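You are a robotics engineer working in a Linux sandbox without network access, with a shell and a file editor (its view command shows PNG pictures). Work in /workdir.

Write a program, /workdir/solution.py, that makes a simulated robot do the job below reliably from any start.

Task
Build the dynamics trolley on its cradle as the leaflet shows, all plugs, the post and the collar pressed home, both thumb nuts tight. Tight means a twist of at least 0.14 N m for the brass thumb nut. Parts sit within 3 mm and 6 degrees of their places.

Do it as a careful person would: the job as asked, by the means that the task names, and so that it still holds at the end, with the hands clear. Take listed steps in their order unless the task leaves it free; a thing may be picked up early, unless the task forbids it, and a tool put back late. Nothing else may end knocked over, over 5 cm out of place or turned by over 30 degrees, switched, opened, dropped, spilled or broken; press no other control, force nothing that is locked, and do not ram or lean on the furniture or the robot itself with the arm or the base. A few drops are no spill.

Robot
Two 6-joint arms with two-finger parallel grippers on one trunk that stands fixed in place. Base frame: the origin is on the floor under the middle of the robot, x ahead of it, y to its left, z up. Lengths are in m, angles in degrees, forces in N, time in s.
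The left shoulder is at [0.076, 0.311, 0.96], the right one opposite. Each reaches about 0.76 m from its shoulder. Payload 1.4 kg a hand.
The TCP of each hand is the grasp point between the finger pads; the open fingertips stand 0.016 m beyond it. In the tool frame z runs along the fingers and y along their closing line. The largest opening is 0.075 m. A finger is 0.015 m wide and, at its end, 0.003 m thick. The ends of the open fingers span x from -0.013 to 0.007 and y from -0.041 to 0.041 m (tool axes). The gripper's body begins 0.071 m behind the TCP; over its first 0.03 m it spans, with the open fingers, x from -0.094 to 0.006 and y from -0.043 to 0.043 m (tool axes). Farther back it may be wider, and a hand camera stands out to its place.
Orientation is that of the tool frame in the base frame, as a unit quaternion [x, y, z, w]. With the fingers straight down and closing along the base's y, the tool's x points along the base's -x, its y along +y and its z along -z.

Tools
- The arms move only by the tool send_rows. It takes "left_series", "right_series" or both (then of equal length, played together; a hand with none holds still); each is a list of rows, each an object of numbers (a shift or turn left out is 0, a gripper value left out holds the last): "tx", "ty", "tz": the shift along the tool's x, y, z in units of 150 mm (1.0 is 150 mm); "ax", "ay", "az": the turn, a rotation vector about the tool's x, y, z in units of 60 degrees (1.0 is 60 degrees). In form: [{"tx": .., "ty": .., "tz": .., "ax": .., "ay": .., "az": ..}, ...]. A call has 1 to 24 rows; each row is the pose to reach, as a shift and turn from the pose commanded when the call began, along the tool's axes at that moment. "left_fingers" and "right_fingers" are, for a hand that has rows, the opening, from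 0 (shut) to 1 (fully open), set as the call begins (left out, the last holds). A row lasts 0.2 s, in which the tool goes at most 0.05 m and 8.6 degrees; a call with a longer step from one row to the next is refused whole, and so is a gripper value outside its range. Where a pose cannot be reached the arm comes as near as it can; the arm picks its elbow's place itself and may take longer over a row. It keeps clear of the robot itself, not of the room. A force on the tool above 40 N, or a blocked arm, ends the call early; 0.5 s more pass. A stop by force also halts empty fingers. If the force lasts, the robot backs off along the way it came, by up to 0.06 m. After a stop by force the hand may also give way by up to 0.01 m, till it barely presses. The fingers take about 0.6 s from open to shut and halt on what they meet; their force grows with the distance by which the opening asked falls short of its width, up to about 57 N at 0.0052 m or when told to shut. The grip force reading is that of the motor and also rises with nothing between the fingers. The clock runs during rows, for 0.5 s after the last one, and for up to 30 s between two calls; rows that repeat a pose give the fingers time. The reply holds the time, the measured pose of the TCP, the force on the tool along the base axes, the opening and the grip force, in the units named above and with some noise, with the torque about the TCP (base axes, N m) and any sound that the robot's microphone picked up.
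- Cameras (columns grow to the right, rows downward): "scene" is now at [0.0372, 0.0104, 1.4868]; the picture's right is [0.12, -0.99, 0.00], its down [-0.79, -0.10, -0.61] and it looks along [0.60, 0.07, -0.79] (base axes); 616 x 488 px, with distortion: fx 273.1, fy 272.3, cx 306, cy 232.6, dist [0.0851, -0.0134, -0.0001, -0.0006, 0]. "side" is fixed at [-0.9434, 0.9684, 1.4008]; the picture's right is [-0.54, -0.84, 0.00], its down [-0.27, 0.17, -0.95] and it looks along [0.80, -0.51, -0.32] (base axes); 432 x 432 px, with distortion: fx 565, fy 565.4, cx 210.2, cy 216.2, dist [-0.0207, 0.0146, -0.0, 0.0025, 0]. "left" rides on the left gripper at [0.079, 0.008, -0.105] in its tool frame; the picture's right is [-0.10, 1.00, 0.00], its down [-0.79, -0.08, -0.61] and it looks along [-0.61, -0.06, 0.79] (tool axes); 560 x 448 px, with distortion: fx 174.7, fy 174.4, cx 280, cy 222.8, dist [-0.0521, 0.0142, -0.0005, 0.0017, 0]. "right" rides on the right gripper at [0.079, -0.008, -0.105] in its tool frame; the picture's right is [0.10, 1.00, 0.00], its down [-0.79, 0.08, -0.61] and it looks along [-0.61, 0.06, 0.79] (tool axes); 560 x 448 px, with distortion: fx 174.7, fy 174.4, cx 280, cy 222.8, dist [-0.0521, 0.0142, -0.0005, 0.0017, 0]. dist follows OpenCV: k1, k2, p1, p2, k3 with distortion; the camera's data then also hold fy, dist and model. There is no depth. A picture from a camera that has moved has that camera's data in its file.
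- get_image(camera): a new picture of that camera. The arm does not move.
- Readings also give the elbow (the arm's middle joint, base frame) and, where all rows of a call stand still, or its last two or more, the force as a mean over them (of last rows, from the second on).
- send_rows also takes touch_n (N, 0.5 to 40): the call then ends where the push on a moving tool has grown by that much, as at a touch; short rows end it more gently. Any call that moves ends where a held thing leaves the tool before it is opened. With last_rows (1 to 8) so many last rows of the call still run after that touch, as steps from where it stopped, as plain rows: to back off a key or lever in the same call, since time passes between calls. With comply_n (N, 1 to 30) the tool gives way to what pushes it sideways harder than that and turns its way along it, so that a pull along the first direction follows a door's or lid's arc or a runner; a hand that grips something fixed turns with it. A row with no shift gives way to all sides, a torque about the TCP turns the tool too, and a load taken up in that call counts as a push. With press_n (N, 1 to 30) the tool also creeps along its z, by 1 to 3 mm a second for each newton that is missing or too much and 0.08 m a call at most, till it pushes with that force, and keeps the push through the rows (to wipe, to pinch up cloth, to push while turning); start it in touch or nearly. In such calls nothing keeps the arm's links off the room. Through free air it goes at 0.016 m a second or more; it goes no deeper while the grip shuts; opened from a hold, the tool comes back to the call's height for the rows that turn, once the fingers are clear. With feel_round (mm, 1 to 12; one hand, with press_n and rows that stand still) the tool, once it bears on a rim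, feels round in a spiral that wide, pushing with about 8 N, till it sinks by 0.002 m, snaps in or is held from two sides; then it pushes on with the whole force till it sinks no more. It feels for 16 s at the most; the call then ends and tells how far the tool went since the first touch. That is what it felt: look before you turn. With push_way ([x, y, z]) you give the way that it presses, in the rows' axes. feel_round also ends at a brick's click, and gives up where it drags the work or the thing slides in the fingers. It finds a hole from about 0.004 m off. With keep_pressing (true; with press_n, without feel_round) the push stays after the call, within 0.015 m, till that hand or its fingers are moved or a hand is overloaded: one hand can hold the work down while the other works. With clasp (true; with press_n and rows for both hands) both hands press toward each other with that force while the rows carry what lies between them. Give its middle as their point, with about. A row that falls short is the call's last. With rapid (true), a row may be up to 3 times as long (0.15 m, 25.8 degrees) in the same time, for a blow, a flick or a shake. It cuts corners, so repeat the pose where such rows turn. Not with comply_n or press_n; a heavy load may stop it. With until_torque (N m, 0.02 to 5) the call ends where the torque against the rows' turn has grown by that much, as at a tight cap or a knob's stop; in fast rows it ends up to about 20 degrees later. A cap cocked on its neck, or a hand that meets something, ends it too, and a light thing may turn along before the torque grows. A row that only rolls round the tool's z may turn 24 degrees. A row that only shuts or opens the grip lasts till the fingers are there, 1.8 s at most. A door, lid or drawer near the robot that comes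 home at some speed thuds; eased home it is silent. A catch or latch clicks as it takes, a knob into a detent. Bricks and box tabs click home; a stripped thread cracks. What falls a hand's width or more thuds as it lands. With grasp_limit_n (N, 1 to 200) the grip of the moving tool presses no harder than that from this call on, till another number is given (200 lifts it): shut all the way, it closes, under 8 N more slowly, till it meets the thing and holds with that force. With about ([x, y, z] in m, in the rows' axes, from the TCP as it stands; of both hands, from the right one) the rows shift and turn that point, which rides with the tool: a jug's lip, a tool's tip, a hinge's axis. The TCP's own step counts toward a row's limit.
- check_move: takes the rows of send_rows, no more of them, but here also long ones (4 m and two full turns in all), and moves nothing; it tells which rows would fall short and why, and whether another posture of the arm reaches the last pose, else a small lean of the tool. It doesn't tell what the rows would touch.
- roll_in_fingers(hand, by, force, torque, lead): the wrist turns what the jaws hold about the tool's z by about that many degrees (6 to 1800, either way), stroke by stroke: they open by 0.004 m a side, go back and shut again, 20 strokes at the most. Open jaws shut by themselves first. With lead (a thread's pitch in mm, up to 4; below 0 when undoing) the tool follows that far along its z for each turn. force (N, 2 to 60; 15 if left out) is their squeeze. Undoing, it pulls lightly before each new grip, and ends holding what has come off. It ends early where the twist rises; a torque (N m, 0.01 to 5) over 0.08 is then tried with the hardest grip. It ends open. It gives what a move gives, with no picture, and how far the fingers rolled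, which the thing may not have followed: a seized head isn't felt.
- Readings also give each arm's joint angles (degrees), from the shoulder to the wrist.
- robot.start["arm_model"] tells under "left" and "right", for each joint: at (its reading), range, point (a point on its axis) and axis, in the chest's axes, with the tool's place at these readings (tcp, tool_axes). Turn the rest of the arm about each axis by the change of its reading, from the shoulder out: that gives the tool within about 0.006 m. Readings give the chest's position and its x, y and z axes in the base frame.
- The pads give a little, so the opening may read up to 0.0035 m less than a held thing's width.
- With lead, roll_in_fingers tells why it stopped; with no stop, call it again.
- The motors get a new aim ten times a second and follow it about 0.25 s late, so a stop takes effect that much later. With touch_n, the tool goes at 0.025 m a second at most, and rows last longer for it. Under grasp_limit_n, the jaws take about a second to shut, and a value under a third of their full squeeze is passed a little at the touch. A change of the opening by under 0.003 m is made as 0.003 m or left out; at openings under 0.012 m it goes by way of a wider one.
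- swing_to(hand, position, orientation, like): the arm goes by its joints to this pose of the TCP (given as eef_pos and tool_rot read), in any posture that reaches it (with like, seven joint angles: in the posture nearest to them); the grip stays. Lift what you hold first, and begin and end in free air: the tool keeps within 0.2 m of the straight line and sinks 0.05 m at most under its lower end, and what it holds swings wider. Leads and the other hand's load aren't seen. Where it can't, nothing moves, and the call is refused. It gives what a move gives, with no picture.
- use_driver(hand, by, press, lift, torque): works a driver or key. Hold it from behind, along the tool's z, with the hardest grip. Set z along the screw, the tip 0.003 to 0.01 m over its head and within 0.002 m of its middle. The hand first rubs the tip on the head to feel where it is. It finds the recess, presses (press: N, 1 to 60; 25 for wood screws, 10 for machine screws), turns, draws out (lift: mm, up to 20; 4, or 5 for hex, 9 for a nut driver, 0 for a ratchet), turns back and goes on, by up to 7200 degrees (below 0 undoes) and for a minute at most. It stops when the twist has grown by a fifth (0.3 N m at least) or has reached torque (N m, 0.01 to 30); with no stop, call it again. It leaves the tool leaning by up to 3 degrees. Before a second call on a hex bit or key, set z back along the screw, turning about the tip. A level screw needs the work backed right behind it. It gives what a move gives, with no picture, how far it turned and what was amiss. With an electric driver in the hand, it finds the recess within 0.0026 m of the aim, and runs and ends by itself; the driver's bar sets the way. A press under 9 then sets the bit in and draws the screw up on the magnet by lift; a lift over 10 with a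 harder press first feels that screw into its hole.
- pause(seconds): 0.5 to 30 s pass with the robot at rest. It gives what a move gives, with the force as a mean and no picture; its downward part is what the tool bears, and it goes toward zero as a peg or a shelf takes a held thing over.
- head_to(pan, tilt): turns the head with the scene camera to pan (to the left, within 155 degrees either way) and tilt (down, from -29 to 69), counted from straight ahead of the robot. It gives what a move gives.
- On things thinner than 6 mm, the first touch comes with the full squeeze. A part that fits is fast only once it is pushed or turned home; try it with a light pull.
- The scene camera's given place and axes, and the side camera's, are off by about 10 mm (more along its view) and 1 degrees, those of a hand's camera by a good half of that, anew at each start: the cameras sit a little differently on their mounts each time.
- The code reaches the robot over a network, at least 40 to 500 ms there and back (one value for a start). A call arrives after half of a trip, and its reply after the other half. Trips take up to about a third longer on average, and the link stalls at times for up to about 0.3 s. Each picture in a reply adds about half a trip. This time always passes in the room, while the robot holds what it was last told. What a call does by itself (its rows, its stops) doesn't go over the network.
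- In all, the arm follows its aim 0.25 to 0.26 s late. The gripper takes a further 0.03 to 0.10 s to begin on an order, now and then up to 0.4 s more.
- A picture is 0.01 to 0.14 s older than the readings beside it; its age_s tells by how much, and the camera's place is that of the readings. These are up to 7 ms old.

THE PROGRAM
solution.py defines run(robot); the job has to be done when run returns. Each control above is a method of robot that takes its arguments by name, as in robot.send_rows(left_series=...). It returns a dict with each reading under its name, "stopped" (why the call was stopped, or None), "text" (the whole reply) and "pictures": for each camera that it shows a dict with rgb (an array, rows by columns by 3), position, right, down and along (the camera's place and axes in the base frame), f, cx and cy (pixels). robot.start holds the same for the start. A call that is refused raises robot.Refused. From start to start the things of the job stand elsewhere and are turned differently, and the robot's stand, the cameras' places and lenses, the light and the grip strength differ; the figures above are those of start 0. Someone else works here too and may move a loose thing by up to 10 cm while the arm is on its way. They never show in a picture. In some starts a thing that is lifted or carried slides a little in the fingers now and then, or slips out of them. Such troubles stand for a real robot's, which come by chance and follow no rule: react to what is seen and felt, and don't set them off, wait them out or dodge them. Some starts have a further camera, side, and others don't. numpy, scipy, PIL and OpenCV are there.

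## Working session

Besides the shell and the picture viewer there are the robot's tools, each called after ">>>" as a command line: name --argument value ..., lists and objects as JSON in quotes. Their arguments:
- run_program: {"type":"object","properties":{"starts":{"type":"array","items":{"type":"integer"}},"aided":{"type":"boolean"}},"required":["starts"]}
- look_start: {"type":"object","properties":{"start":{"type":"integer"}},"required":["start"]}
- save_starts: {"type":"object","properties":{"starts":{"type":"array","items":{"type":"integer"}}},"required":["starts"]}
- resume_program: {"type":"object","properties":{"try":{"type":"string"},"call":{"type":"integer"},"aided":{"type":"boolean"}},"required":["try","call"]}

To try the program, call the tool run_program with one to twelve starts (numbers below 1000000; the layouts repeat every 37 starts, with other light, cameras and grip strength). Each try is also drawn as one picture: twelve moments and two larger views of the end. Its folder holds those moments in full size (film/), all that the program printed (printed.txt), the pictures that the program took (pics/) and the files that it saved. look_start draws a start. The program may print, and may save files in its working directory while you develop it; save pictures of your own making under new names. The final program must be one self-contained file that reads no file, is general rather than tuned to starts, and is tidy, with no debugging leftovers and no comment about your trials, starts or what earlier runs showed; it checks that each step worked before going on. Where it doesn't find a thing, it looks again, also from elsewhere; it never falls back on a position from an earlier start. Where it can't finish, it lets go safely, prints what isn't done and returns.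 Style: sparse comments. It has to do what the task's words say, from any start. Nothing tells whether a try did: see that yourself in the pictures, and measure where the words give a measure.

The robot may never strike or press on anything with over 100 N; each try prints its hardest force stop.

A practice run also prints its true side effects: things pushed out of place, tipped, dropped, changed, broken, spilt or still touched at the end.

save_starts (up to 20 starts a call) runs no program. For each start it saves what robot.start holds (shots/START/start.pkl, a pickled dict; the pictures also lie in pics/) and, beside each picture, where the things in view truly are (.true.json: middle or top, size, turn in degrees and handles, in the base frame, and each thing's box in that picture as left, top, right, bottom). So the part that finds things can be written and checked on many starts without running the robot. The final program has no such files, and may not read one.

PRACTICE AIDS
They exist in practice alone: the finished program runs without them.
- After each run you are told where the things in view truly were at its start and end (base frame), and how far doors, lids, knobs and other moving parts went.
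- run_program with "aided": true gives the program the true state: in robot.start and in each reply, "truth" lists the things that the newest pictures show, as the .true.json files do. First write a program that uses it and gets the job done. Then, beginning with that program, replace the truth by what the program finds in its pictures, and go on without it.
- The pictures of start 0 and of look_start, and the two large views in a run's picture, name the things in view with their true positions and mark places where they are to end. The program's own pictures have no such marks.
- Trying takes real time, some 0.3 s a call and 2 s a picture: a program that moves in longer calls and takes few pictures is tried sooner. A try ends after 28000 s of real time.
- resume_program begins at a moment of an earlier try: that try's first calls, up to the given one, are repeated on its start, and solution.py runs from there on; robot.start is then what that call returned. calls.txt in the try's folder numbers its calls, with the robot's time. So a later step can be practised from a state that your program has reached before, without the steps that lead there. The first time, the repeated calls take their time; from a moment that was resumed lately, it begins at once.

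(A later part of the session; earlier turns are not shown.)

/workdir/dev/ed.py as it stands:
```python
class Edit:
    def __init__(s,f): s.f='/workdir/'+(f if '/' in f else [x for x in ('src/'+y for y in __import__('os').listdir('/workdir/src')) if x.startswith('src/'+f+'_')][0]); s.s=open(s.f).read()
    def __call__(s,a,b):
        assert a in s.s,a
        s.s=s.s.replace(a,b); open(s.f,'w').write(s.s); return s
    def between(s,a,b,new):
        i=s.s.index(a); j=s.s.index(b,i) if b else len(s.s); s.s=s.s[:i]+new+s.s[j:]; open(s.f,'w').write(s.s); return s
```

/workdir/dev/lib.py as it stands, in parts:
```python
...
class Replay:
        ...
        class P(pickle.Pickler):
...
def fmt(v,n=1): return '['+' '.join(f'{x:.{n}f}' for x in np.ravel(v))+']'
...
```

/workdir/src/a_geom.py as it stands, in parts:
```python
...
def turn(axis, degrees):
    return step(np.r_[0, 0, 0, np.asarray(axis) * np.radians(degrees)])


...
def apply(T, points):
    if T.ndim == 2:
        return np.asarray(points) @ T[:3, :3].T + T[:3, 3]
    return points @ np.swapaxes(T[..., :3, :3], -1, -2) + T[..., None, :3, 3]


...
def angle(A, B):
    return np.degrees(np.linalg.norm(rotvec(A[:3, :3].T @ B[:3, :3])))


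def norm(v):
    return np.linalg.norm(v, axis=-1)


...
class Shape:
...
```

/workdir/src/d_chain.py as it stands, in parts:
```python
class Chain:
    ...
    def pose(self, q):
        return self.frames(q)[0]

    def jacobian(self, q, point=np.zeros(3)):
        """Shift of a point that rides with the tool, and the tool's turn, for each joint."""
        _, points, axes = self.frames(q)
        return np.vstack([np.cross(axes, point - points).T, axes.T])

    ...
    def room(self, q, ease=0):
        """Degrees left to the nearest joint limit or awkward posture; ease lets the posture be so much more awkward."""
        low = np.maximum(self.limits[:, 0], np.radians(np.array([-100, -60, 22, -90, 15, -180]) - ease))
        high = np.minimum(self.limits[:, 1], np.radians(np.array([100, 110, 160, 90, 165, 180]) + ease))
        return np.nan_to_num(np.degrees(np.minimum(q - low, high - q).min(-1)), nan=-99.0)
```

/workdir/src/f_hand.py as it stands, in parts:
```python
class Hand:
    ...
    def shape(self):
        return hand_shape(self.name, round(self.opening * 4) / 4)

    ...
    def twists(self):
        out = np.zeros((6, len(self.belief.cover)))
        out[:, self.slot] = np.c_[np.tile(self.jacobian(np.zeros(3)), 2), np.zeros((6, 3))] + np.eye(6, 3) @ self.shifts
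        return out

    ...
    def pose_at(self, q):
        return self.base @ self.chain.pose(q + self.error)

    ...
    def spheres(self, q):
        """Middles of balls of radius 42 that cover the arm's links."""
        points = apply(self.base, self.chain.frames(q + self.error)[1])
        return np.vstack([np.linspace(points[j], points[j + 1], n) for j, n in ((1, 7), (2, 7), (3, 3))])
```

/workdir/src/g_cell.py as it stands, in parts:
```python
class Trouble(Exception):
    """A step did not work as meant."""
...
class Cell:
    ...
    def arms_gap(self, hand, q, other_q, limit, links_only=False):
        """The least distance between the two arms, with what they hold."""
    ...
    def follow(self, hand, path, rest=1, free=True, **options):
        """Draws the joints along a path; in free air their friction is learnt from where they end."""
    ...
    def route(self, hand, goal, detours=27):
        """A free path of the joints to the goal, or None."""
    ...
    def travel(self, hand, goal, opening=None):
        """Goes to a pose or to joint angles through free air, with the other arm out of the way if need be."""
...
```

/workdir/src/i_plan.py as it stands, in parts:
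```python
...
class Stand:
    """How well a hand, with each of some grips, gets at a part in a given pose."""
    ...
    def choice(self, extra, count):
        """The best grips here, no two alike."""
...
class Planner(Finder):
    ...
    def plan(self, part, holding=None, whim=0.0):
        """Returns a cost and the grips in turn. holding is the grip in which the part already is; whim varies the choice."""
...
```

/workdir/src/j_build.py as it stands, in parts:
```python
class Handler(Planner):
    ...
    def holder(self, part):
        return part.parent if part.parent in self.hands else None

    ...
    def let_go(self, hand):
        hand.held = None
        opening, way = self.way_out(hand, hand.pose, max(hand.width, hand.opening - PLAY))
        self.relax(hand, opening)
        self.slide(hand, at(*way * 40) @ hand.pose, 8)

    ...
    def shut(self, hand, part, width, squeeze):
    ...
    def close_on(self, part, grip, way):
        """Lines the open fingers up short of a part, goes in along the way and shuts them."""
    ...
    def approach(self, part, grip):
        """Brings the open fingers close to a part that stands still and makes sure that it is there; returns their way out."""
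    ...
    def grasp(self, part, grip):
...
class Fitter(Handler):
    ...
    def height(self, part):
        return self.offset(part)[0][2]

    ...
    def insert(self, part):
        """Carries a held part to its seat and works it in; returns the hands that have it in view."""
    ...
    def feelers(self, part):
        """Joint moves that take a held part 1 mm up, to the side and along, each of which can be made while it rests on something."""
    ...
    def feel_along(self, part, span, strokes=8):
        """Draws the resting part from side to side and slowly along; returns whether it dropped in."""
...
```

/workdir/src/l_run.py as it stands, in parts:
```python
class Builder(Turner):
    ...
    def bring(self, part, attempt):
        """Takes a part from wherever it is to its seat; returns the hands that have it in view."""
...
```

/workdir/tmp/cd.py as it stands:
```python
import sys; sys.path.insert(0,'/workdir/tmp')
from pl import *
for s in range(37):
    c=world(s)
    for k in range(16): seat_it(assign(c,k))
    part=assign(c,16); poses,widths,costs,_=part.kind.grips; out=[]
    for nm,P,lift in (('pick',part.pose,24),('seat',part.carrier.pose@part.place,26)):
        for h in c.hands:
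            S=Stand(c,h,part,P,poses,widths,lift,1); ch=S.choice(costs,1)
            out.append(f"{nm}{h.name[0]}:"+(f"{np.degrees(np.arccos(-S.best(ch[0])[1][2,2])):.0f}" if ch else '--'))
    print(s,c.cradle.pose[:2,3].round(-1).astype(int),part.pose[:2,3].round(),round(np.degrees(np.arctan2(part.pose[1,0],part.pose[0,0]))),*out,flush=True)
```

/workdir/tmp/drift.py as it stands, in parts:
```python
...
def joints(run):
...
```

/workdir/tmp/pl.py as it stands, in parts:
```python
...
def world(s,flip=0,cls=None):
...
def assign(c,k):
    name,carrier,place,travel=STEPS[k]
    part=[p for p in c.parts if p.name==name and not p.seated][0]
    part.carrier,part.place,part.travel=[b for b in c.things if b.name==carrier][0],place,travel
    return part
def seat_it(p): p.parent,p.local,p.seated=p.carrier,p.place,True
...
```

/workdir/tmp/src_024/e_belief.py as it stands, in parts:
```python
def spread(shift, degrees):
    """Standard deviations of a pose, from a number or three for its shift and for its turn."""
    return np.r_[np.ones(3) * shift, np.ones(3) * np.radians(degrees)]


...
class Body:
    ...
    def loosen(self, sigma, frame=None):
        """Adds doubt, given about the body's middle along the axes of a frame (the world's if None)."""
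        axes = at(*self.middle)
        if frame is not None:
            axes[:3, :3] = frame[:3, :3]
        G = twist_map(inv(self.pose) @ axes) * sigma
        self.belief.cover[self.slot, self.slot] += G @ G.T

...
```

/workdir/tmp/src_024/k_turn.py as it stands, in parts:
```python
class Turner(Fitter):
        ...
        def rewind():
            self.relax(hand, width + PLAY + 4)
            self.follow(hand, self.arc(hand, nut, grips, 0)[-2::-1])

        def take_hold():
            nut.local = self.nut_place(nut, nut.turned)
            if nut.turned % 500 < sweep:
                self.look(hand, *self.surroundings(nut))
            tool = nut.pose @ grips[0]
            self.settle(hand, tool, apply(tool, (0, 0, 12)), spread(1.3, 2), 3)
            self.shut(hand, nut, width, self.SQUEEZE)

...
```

```bash
cd /workdir; cat runs/022_start11/solution.py; cat runs/022_start11/log.txt runs/022_start14/log.txt runs/022_start2/log.txt | cut -c1-150 | tail -40; python3 tmp/cd.py
```

```text
import sys; sys.path.insert(0,'/workdir/dev')
from lib import *
Dev=talkative(TOP)
def run(robot):
    r=Rec(robot); c=Dev(r)
    with quiet():
        try:
            c.survey(); dump(c,f's{r.n}.pkl')
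            card=[p for p in c.parts if p.name=='card'][0]; h=c.hands[1]; c.focus=card
            x=card.pose[0,3]; c.say(x)
            best=None
            def tool(ahead,cl,tip):
                T=np.eye(4); T[:3,:3]=np.c_[np.cross(cl,ahead),cl,ahead]; T[:3,3]=np.array(tip)-16*ahead; return T
            if x<670:
                a=np.radians(40); ahead=np.array([0,np.sin(a),-np.cos(a)])
                G=max((tool(ahead,s*EX,(32.6,3,45)) for s in BOTH),key=lambda T:h.room(card.pose@T)); w=24.8
                card.kind.squeeze=200 if x<640 else 6
            else:
                for deg in range(10,45,2):
                    a=np.radians(deg); ahead=np.array([0,np.sin(a),-np.cos(a)]); cl=np.array([0,np.cos(a),np.sin(a)])
                    G=max((tool(ahead,s*cl,(-32.6,2,48)) for s in BOTH),key=lambda T:h.room(at(z=25)@card.pose@T)); w=4
                    if h.room(at(z=25)@card.pose@G)>2: break
                card.kind.squeeze=10; c.say(deg)
            c.say(h.room(card.pose@G))
            g=Grip(h,G,w+(5 if w<5 else 0))
            c.approach(card,g)
            t=card.pose@G
            c.slide(h,t,7,free=False); c.settle(h,t,apply(t,(0,0,12)),spread(.9,1.5),5)
            c.relax(h,0,grasp_limit_n=card.kind.squeeze); c.say(h.opening,r.log[-1][3]['right_grasp_force']); c.relax(h); c.say(h.opening,r.log[-1][3]['right_grasp_force'])
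            h.width=2 if w<5 else w; h.held=card
            c.look(h,*c.surroundings(card),card); card.attach(h); c.say([t for t in r.truth if 'card' in t['name'] and 'clip' not in t['name']])
            c.slide(h,at(z=25)@h.pose,6,free=False)
            try: c.check_hold(card)
            except Trouble as e: print(e)
            c.say([t for t in r.truth if 'card' in t['name'] and 'clip' not in t['name']]); dump(c,f's{r.n}.pkl')
            if w>5:
                c.slide(h,at(z=-24)@h.pose,6,free=False); card.attach(c.table); c.let_go(h)
        except Exception: traceback.print_exc(file=sys.stdout); dump(c,f'x{r.n}.pkl')
    r.save()
#18 36s   look r board 0.82 card 0.92 local  doubt [0.1 0.3 0.2][0.2 0.1 0.2]
#19 38s   settle 0.93 in 0
#20 39s 30.700000000000003 0.1
#21 40s 24.0 21.3
#22 40s   look r board 0.83 card 0.90 local  doubt [0.1 0.3 0.2][0.2 0.1 0.2]
#22 40s [{'name': 'timing card', 'centre': [0.654, -0.268, 0.79], 'size': [0.09, 0.002, 0.055], 'yaw': -93.0, 'tilt': 0, 'foot_top_z': [0.762, 0.817]}
#24 42s   hold r card 0.84 n201 moved [0.2 0.1 0.0][0.1 -0.0 -0.1] 24.5
#24 42s [{'name': 'timing card', 'centre': [0.65, -0.268, 0.807], 'size': [0.09, 0.002, 0.055], 'yaw': -93.0, 'tilt': 0, 'foot_top_z': [0.779, 0.834]}
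#6 10s   look l board 0.71 keeper 0.61 local  doubt [0.5 0.7 0.8][0.5 0.5 0.4]
#8 14s   look l cradle 0.73 chassis 0.75 local  doubt [0.6 0.4 0.4][0.2 0.2 0.2]
#11 24s   look r board 0.74 post -0.07 local  doubt [0.8 0.9 0.8][0.5 0.5 0.6]
#13 28s   look r cradle 0.68 chassis 0.73 local  doubt [0.5 0.4 0.4][0.2 0.2 0.2]
#14 34s 686.880592642655
#14 34s 26
#14 34s 12.836376999777329
#16 39s   look r board 0.70 card 0.67 local  doubt [0.3 0.2 0.4][0.2 0.2 0.2]
#18 41s   look r board 0.71 card 0.68 local  doubt [0.2 0.2 0.3][0.2 0.2 0.1]
#24 50s   settle 3.14 in 5
#25 52s 14.1 0.1
#26 54s 3.3 12.8
#27 54s   look r board 0.73 card 0.68 local  doubt [0.2 0.2 0.3][0.1 0.2 0.1]
#27 54s [{'name': 'timing card', 'centre': [0.683, -0.252, 0.79], 'size': [0.09, 0.002, 0.055], 'yaw': -82.0, 'tilt': 1, 'foot_top_z': [0.762, 0.817]}
#29 56s   hold r card 0.05 n150 moved [0.0 0.0 0.0][0.0 0.0 0.0] 1.5
the card does not show in the fingers
#29 56s [{'name': 'timing card', 'centre': [0.693, -0.251, 0.808], 'size': [0.09, 0.002, 0.055], 'yaw': -82.0, 'tilt': 28, 'foot_top_z': [0.782, 0.833
#8 11s   look l board 0.69 keeper 0.67 local  doubt [0.5 0.8 0.7][0.5 0.5 0.4]
#10 16s   look l cradle 0.68 chassis 0.73 local  doubt [0.5 0.5 0.5][0.2 0.2 0.2]
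#13 25s   look r board 0.70 post 0.32 local  doubt [0.7 0.5 0.8][0.5 0.4 0.5]
#15 29s   look r cradle 0.53 chassis 0.66 local  doubt [0.5 0.4 0.4][0.2 0.2 0.2]
#16 35s 624.0277091847469
#16 35s 63.359490108790496
#18 39s   look r board 0.74 card 0.84 local  doubt [0.2 0.4 0.2][0.2 0.1 0.2]
#20 41s   look r board 0.75 card 0.87 local  doubt [0.1 0.3 0.2][0.2 0.1 0.2]
#26 49s   settle 1.92 in 5
#27 50s 24.2 51.6
#28 52s 24.2 50.7
#29 52s   look r board 0.79 card 0.85 local  doubt [0.1 0.3 0.2][0.2 0.1 0.2]
#29 52s [{'name': 'timing card', 'centre': [0.628, -0.261, 0.79], 'size': [0.09, 0.002, 0.055], 'yaw': -94.0, 'tilt': 0, 'foot_top_z': [0.762, 0.817]}
#31 54s   hold r card 0.86 n197 moved [-0.1 -0.0 0.1][0.1 0.1 -0.0] 23.9
#31 54s [{'name': 'timing card', 'centre': [0.626, -0.261, 0.811], 'size': [0.09, 0.002, 0.055], 'yaw': -94.0, 'tilt': 1, 'foot_top_z': [0.784, 0.839]
0 [540 100] [ 578. -221.] -93 pickl:-- pickr:10 seatl:20 seatr:70
1 [440 -50] [ 521. -354.] -86 pickl:-- pickr:0 seatl:10 seatr:20
2 [590  50] [ 628. -262.] -94 pickl:-- pickr:-- seatl:60 seatr:--
3 [490 100] [ 569. -212.] -84 pickl:70 pickr:0 seatl:0 seatr:60
4 [440 -50] [ 505. -362.] -84 pickl:-- pickr:0 seatl:10 seatr:20
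5 [ 540 -100] [ 617. -404.] -89 pickl:-- pickr:-- seatl:40 seatr:40
6 [540  50] [ 608. -265.] -90 pickl:-- pickr:-- seatl:20 seatr:60
7 [440  50] [ 490. -274.] -93 pickl:70 pickr:0 seatl:0 seatr:30
8 [490  50] [ 542. -252.] -79 pickl:-- pickr:0 seatl:10 seatr:50
9 [590   0] [ 648. -294.] -83 pickl:-- pickr:-- seatl:50 seatr:70
10 [490  50] [ 526. -260.] -89 pickl:-- pickr:0 seatl:10 seatr:50
11 [590  50] [ 654. -268.] -93 pickl:-- pickr:-- seatl:60 seatr:--
12 [490  50] [ 551. -255.] -87 pickl:-- pickr:0 seatl:10 seatr:50
13 [ 490 -100] [ 532. -409.] -87 pickl:-- pickr:0 seatl:30 seatr:20
14 [590  50] [ 682. -252.] -82 pickl:-- pickr:-- seatl:60 seatr:--
15 [590 -50] [ 652. -372.] -90 pickl:-- pickr:-- seatl:60 seatr:50
16 [590   0] [ 668. -304.] -84 pickl:-- pickr:-- seatl:50 seatr:70
17 [540 100] [ 584. -203.] -86 pickl:-- pickr:-- seatl:20 seatr:70
18 [490 -50] [ 560. -363.] -91 pickl:-- pickr:0 seatl:20 seatr:30
19 [490   0] [ 541. -318.] -91 pickl:-- pickr:0 seatl:20 seatr:40
20 [540  50] [ 622. -269.] -88 pickl:-- pickr:-- seatl:20 seatr:60
21 [590 -50] [ 680. -375.] -93 pickl:-- pickr:-- seatl:60 seatr:50
22 [440  50] [ 536. -261.] -88 pickl:70 pickr:0 seatl:0 seatr:30
23 [440 100] [ 525. -213.] -91 pickl:70 pickr:0 seatl:0 seatr:40
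24 [440 -50] [ 534. -347.] -84 pickl:-- pickr:0 seatl:10 seatr:20
25 [490  50] [ 527. -251.] -82 pickl:-- pickr:0 seatl:10 seatr:50
26 [440   0] [ 482. -295.] -84 pickl:-- pickr:0 seatl:10 seatr:30
27 [440 -50] [ 497. -358.] -88 pickl:-- pickr:0 seatl:10 seatr:20
28 [490 -50] [ 580. -358.] -89 pickl:-- pickr:20 seatl:20 seatr:30
29 [540 -50] [ 630. -351.] -86 pickl:-- pickr:-- seatl:20 seatr:50
30 [590 100] [ 639. -195.] -81 pickl:-- pickr:-- seatl:-- seatr:--
31 [540 100] [ 637. -209.] -89 pickl:-- pickr:-- seatl:20 seatr:70
32 [540 -50] [ 567. -369.] -88 pickl:-- pickr:10 seatl:20 seatr:50
33 [590 -50] [ 643. -365.] -89 pickl:-- pickr:-- seatl:60 seatr:70
34 [540 100] [ 588. -195.] -87 pickl:-- pickr:-- seatl:20 seatr:70
35 [590   0] [ 631. -300.] -86 pickl:-- pickr:-- seatl:50 seatr:70
36 [490   0] [ 544. -325.] -94 pickl:-- pickr:0 seatl:20 seatr:40
```

```bash
cd /workdir; cp -r src tmp/src_025; cat > tmp/e1.py <<'E'
from ed import Edit
Edit('b')("others = [box((-400, 150), 420, (600, 885)","others = [box((-400, 163), 420, (600, 885)")
Edit('d')("""        self.limits = np.radians(model['range'])[self.used]
""","""        self.limits = np.radians(model['range'])[self.used]
        # Turned farther inward, the arm meets the neck.
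        self.limits[0, 1] = np.radians(64)
""")
g=Edit('g')
g("""            if reply['stopped']:
                for each in self.hands:
                    each.aim, each.synced = each.q, False
                hand.emptied = 'left the tool' in reply['stopped']
                raise Trouble(f'the {hand.name} arm stopped: {reply["stopped"]}')
""","""            if reply['stopped']:
                for each in self.hands:
                    each.aim, each.synced = each.q, False
                hand.emptied = 'left the tool' in reply['stopped']
                raise Trouble(f'the {hand.name} arm stopped: {reply["stopped"]}')
            if 'out of reach' in reply['text']:
                hand.synced = False
                raise Trouble(f'the {hand.name} arm fell short')
""")
g("""        if free and hand.synced and np.degrees(np.abs(path[-1] - hand.q)).max() > 2.5:
""","""        goal = hand.pose_at(path[-1])
        if free and hand.synced and (norm(goal[:3, 3] - hand.pose[:3, 3]) > 14 or angle(goal, hand.pose) > 4):
""")
g("""        miss = np.clip(path[-1] - hand.q, -0.008, 0.008) * moved * free
""","""        miss = np.clip(path[-1] - hand.q, -0.008, 0.008) * moved * (free and hand.q[2] > np.radians(42))
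""")
g("""        start = hand.pose
        count = int(max(norm(T""","""        if hand.room(T, EASE) < -0.5:
            raise Trouble(f'the {hand.name} arm cannot reach')
        start = hand.pose
        count = int(max(norm(T""")
g.between("    def travel(self, hand, goal, opening=None):","        if path is None:\n            raise Trouble(f'the {hand.name} arm has no free way')",
'''    def travel(self, hand, goal, opening=None, shoo=True):
        """Goes to a pose or to joint angles through free air; shoo sends the other arm out of the way if need be."""
        goal = hand.joints(goal) if goal.ndim == 2 else goal
        if hand.chain.room(goal, EASE) < 0:
            raise Trouble(f'the {hand.name} arm cannot reach')
        other = self.other(hand)
        path = self.route(hand, goal) if not shoo or self.arms_gap(hand, goal, other.q, 22) >= 22 else None
        if path is None and shoo and np.abs(other.q - other.home).max() > 0.1:
            away = self.route(other, other.home)
            if away:
                self.follow(other, away)
            path = self.route(hand, goal)
''')
f=Edit('f')
f("""        return np.vstack([np.linspace(points[j], points[j + 1], n) for j, n in ((1, 7), (2, 7), (3, 3))])""",
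"""        return np.vstack([np.linspace(points[j], points[j + 1], n) for j, n in ((1, 7), (2, 7), (3, 3))] + [points[0]])""")
j=Edit('j')
j("""        self.travel(giver, pose @ inv(part.local))
        self.travel(taker, part.pose @ grip.pose @ at(z=-45), max(grip.width + PLAY, 13))
""","""        waiting, opening = pose @ grip.pose @ at(z=-45), max(grip.width + PLAY, 13)
        self.travel(giver, pose @ inv(part.local))
        if self.route(taker, taker.joints(waiting)) is None:
            self.travel(taker, waiting, opening)
            self.travel(giver, pose @ inv(part.local), shoo=False)
        self.travel(taker, part.pose @ grip.pose @ at(z=-45), opening, shoo=False)
""")
j("""        spots = np.array([(x, y, TABLE) for x in range(220, 480, 30) for y in range(-240, 241, 30)], float)
""","""        near = self.table.shape.low[0, 0] + 55
        spots = np.array([(near + x, y, TABLE) for x in range(0, 150, 20) for y in range(-240, 241, 30)], float)
""")
E
PYTHONPATH=dev python3 tmp/e1.py; grep -n "spheres(" src/*.py; grep -h closed runs/025_start[47]/log.txt | awk '{print $4}' | sort | uniq -c | tr '\n' ' '
cat > tmp/c30.py <<'E'
import sys; sys.path.insert(0,'/workdir/tmp')
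from pl import *
for s in (30,2,11,14,15,33,9):
    c=world(s)
    for k in range(16): seat_it(assign(c,k))
    part=assign(c,16); poses,widths,costs,_=part.kind.grips; P=part.carrier.pose@part.place
    for h in c.hands[:1]:
      for tilt in (0,2,4):
        best=[]
        for sg in (1,-1):
          tools=P@turn(EX,tilt*sg)@part.kind.same@poses[:,None]; lean=np.degrees(np.arccos(-tools[...,2,2]))
          for lift in (0,20,33):
            r=np.minimum(h.room(tools),h.room(at(z=lift)@tools)); r[lean>92]=-99; k=np.unravel_index(r.argmax(),r.shape)
            if r[k]>-50: best.append(f'{sg} {lift}: {r[k]:.0f} lean{lean[k]:.0f} {fmt(np.degrees(h.joints(tools[k])),0)}')
        print(s,tilt,best[-3:] if len(best)>3 else best)
E
python3 tmp/c30.py | cut -c1-200
```

```text
src/f_hand.py:116:    def spheres(self, q):
src/g_cell.py:62:        mine, theirs = hand.spheres(q), other.spheres(other_q)
src/g_cell.py:75:        links = self.room.shape.distance(np.array([hand.spheres(q)[3:] for q in path]), limit + 50).min(1) - 50
src/j_build.py:159:            merits *= norm(points[:, :, None] - hand.spheres(q)[7:]).min((1, 2)) > 70
      1 1.0/2.0       1 1.1/2.0       2 10.6/11.2       2 17.1/17.2       1 17.4/17.2       1 17.6/17.2       2 19.5/21.0       1 19.6/21.0       1 20.7/21.0       1 21.5/24.0       1 22.7/24.0       1 24.3/25.6       1 27.2/27.6       1 29.3/29.6       1 30.9/31.4       2 31.2/31.4       1 31.4/31.4       1 39.1/39.6       1 39.2/39.6       2 45.8/48.0       1 46.3/48.0       1 46.7/48.0       1 46.8/48.0       1 47.0/39.6       1 47.0/48.0       1 47.1/48.0       1 53.8/54.0       1 59.5/60.0       2 59.6/60.0       2 7.0/7.4       1 7.1/7.4       1 7.2/7.4 30 0 ['1 0: 0 lean50 [-1 79 22 81 40 88]', '-1 0: 0 lean50 [-1 79 22 81 40 88]']
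30 2 ['1 0: 13 lean60 [2 68 35 73 30 -87]', '1 20: 8 lean50 [-2 73 34 73 40 88]', '1 33: 4 lean50 [-2 73 34 73 40 88]']
30 4 ['1 0: 20 lean40 [0 66 42 68 50 90]', '1 20: 16 lean50 [-2 69 41 67 40 88]', '1 33: 14 lean50 [-2 69 41 67 40 88]']
2 0 ['-1 0: 15 lean60 [3 74 38 63 30 96]', '-1 20: 14 lean60 [3 74 38 63 30 96]', '-1 33: 12 lean60 [2 75 38 63 30 95]']
2 2 ['-1 0: 9 lean60 [3 77 31 69 30 96]', '-1 20: 7 lean60 [2 78 31 69 30 95]', '-1 33: 5 lean70 [2 78 36 62 20 96]']
2 4 ['-1 0: 5 lean70 [2 81 30 67 20 96]', '-1 20: 5 lean70 [2 81 30 67 20 96]', '-1 33: 5 lean70 [2 81 30 67 20 96]']
11 0 ['-1 0: 15 lean60 [3 74 38 63 30 96]', '-1 20: 14 lean60 [3 74 38 63 30 96]', '-1 33: 13 lean60 [2 75 38 63 30 95]']
11 2 ['-1 0: 9 lean60 [3 77 31 68 30 96]', '-1 20: 7 lean60 [2 78 31 68 30 95]', '-1 33: 5 lean70 [2 78 37 61 20 97]']
11 4 ['-1 0: 5 lean70 [2 81 31 66 20 97]', '-1 20: 5 lean70 [2 81 31 66 20 97]', '-1 33: 5 lean70 [2 81 31 66 20 97]']
14 0 ['-1 0: 15 lean60 [3 73 39 63 30 96]', '-1 20: 15 lean60 [3 73 39 63 30 96]', '-1 33: 13 lean60 [2 75 39 63 30 95]']
14 2 ['-1 0: 10 lean60 [3 77 32 68 30 96]', '-1 20: 8 lean60 [2 78 32 68 30 95]', '-1 33: 5 lean60 [2 78 32 68 30 95]']
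14 4 ['-1 0: 5 lean70 [2 81 31 66 20 96]', '-1 20: 5 lean70 [2 81 31 66 20 96]', '-1 33: 5 lean70 [2 81 31 66 20 96]']
15 0 ['-1 0: 18 lean60 [14 68 40 49 33 -63]', '-1 20: 16 lean60 [6 72 44 54 31 102]', '-1 33: 16 lean60 [6 72 44 54 31 102]']
15 2 ['-1 0: 15 lean60 [6 74 39 58 30 102]', '-1 20: 15 lean60 [6 75 39 58 30 102]', '-1 33: 14 lean60 [7 75 41 54 31 104]']
15 4 ['-1 0: 14 lean60 [7 77 36 59 30 104]', '-1 20: 13 lean60 [8 77 36 58 30 105]', '-1 33: 12 lean60 [8 77 37 57 30 106]']
33 0 ['-1 0: 18 lean60 [14 68 40 49 33 -63]', '-1 20: 16 lean60 [6 72 43 54 31 102]', '-1 33: 16 lean60 [6 72 43 54 31 102]']
33 2 ['-1 0: 15 lean60 [6 74 38 58 30 103]', '-1 20: 15 lean60 [6 75 38 58 30 102]', '-1 33: 13 lean60 [7 75 40 54 31 105]']
33 4 ['-1 0: 13 lean60 [7 78 35 59 30 105]', '-1 20: 12 lean60 [8 78 36 58 30 105]', '-1 33: 12 lean60 [8 77 36 57 30 106]']
9 0 ['-1 0: 17 lean50 [5 74 39 61 40 98]', '-1 20: 16 lean60 [6 71 43 55 31 102]', '-1 33: 16 lean60 [6 71 43 55 31 102]']
9 2 ['-1 0: 15 lean60 [6 74 38 59 30 103]', '-1 20: 15 lean60 [7 74 38 58 30 103]', '-1 33: 14 lean60 [4 78 37 60 30 98]']
9 4 ['-1 0: 12 lean60 [8 77 34 60 30 105]', '-1 20: 10 lean60 [8 77 34 60 30 105]', '-1 33: 8 lean60 [8 77 34 60 30 105]']
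```

```bash
cd /workdir; cat > tmp/e2.py <<'E'
from ed import Edit
Edit('g')("hand.spheres(q)[3:] for","hand.spheres(q)[4:] for")
Edit('f')("""        return np.vstack([np.linspace(points[j], points[j + 1], n) for j, n in ((1, 7), (2, 7), (3, 3))] + [points[0]])""",
"""        return np.vstack([points[0]] + [np.linspace(points[j], points[j + 1], n) for j, n in ((1, 7), (2, 7), (3, 3))])""")
b=Edit('b')
b("""    corner: the slopes along x and y with which it is lowered. poke: the opening of fingers that press on its top.
""","""    corner: the slopes along x and y with which it is lowered. poke: the opening of fingers that press on its top.
    falls: the height over its seat from which it slides home by itself.
""")
b("""    def __init__(self, solids, holds, turns, pressed=False, weight=0.15, squeeze=200, flips=False, shows=0.25, corner=(0, 0), poke=0):
        self.shape = Shape(*solids)
        self.holds, self.pressed, self.weight, self.squeeze = holds, pressed, weight, squeeze
""","""    def __init__(self, solids, holds, turns, pressed=False, weight=0.15, flips=False, shows=0.25, corner=(0, 0), poke=0, falls=2):
        self.shape = Shape(*solids)
        self.holds, self.pressed, self.weight, self.falls = holds, pressed, weight, falls
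""")
b("(110, 85, 55), weight=1)","(110, 85, 55), weight=1, falls=10)")
b("(80, 25, 20), weight=1)","(80, 25, 20), weight=1, falls=10)")
b("(at(z=19), (18, 1, 6.8), 'y')], 2),","(at(z=19), (18, 1, 6.8), 'y')], 2, falls=8),")
j=Edit('j')
j("hand.spheres(q)[7:]","hand.spheres(q)[8:]")
j("def close_on(self, part, grip, way):","def close_on(self, part, grip, way, squeeze=200):")
j("self.shut(hand, part, grip.width, part.kind.squeeze)","self.shut(hand, part, grip.width, squeeze)")
j("""    def grasp(self, part, grip):
        self.close_on(part, grip, self.approach(part, grip))
""","""    def grasp(self, part, grip, squeeze=200):
        self.close_on(part, grip, self.approach(part, grip), squeeze)
""")
j("""    def study(self, eyes, part, *others):""",'''    def draw(self, card, whim):
        """Takes a card that stands too far off for a square grip: pinched lightly at its top, it swings flat to the pads."""
        poses, widths, costs, _ = card.kind.grips
        top = card.shape.high[:, 2].max()
        bites = top - apply(poses, TIPS)[..., 2].min(1)
        chosen = (bites > 7) & (bites < 11) & (poses[:, 2, 2] < -0.8) & (poses[:, 2, 3] > top)
        extra = costs[chosen] + whim * self.belief.random.random(chosen.sum())
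        for pitch, side, hand in itertools.product(range(10, 46, 5), BOTH, self.hands):
            askew, width = at(z=top - 4) @ turn(EX, side * pitch) @ at(z=4 - top), 2 + 8 * np.tan(np.radians(pitch))
            stand = Stand(self, hand, card, card.pose @ askew, poses[chosen], np.full(len(extra), width + 4), 32, 0.5)
            stand.costs[hand.room(stand.tools) < 10] = np.inf
            for i in stand.choice(extra, 3):
                flat = Grip(hand, inv(card.pose @ askew) @ stand.best(i)[1], widths[0])
                if self.plan(card, flat)[1]:
                    self.grasp(card, Grip(hand, askew @ flat.pose, width), 10)
                    card.local = card.local @ askew
                    card.loosen(spread((1.5, 0.3, 1.5), (1, 3, 1)), hand.pose)
                    return self.shut(hand, card, flat.width, 200)
        raise Trouble('no hand gets at the card')

    def study(self, eyes, part, *others):''')
j("""        tips = np.array([(x, 0, 16) for x in (-4.7, 5.8)])
""","")
j("ends = apply(leans, tips)","ends = apply(leans, TIPS)")
Edit('i')("PLAY = 7.0\n","TIPS = np.array([(-4.7, 0, 16), (5.8, 0, 16)])\nPLAY = 7.0\n")
j.between("    def feelers(self, part):","        moves = np.array([up,",'''    def feelers(self, part, way=(0, 0)):
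        """Joint moves that take a held part 1 mm up, to the side and along, each of which can be made while it rests on something."""
        J, joints = self.holder(part).jacobian((part.carrier.pose @ part.place)[:3, 3]), np.eye(6)
        up = joints[1] / J[2, 1]
        options = [(joints[j] - up * J[2, j]) * sign for j in (2, 3) for sign in BOTH]
        along = max((move for move in options if J[:2] @ move @ way >= 0),
                    key=lambda move: norm(J[:2] @ move) / (abs(move[1]) * (1 if move[1] * up[1] < 0 else 4) + 0.1))
''')
j("self.feel_along(part, span) or","self.feel_along(part, along, span) or")
j("def feel_along(self, part, span, strokes=8):","def feel_along(self, part, along, span, strokes=8):")
j("hand, (moves, ways) = self.holder(part), self.feelers(part)\n","hand, (moves, ways) = self.holder(part), self.feelers(part, along)\n")
j("""            if self.height(part) < 2:
                return True""","""            if self.height(part) < part.kind.falls:
                return True""")
j("else self.height(part) < 3\n","else self.height(part) < part.kind.falls + 1\n")
k=Edit('k')
k("""    # With this squeeze the pads slip at about 0.27 N m: well over what is asked, and too little to strip the thread.
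    SQUEEZE, TIGHT = 42, 0.15
""","""    # The twist is taken well over the 0.14 N m that are asked, since the joints feel it only roughly.
    SQUEEZE, TIGHT = 42, 0.22
""")
k('''        """Makes a stroke notch by notch and yields the clockwise twist that the joints give at each."""
        for before, q in zip(path, path[1:]):
            self.follow(hand, list(np.linspace(before, q, 4)[1:]), free=False)
            yield (hand.torque + np.cross(hand.pose[:3, 3] - nut.pose[:3, 3], hand.force) / 1000)[2]
''','''        """Makes a stroke by half notches and yields the clockwise twist that the joints give at each."""
        for before, q in zip(path, path[1:]):
            for half in np.linspace(before, q, 5)[1:].reshape(2, 2, 6):
                self.follow(hand, list(half), free=False)
                yield (hand.torque + np.cross(hand.pose[:3, 3] - nut.pose[:3, 3], hand.force) / 1000)[2]
''')
k.between("        wanted = self.TIGHT","        self.let_go(hand)\n        nut.put","""        felt, limit, tight = [0], nut.turned + sweep + 450, False
        while nut.turned < limit and not tight:
            take_hold()
            for twist, friction in zip(self.twists(hand, nut, self.arc(hand, nut, grips, self.NOTCH)), np.mean(idle, 0)):
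                nut.turned += self.NOTCH / 2
                felt.append(twist - friction)
                tight = np.mean(felt[-2:]) > self.TIGHT + 0.08 * (nut.turned < self.FULL_TURN + 20)
                if tight:
                    break
            else:
                rewind()
""")
k("if end == np.inf or left > 2.5:","if not tight or left > 2.5:")
l=Edit('l')
l("""            _, grips = self.plan(part, None, whim)
            if grips is None:
""","""            _, grips = self.plan(part, None, whim)
            if grips is None and part.name == 'card':
                self.draw(part, whim)
                return self.bring(part, 3 * attempt)
            if grips is None:
""")
l("""        def fit(attempt):
""","""        if name == 'card':
            self.lean(part)

        def fit(attempt):
""")
l("""    def mount(self, name, carrier, place, travel):""",'''    def lean(self, card):
        """Lets the card go in a little aslant, as its slot allows, if the arms are too short to hold it upright there."""
        poses, widths, costs, _ = card.kind.grips
        for degrees, hand in itertools.product((0, 1.5, -1.5, 3, -3, 4.5, -4.5), self.hands):
            stand = Stand(self, hand, card, card.carrier.pose @ card.place @ turn(EX, degrees), poses, widths, card.travel + 18, 1)
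            stand.costs[hand.room(stand.tools) < 12] = np.inf
            if len(stand.choice(costs, 6)) == 6:
                card.place = card.place @ turn(EX, degrees)
                return

    def mount(self, name, carrier, place, travel):''')
E
PYTHONPATH=dev python3 tmp/e2.py; grep -n "squeeze" src/*.py dev/*.py | cut -c1-140
```

```text
src/j_build.py:34:    def shut(self, hand, part, width, squeeze):
src/j_build.py:35:        self.relax(hand, 0, grasp_limit_n=squeeze)
src/j_build.py:47:    def close_on(self, part, grip, way, squeeze=200):
src/j_build.py:55:        self.shut(hand, part, grip.width, squeeze)
src/j_build.py:70:    def grasp(self, part, grip, squeeze=200):
src/j_build.py:71:        self.close_on(part, grip, self.approach(part, grip), squeeze)
```

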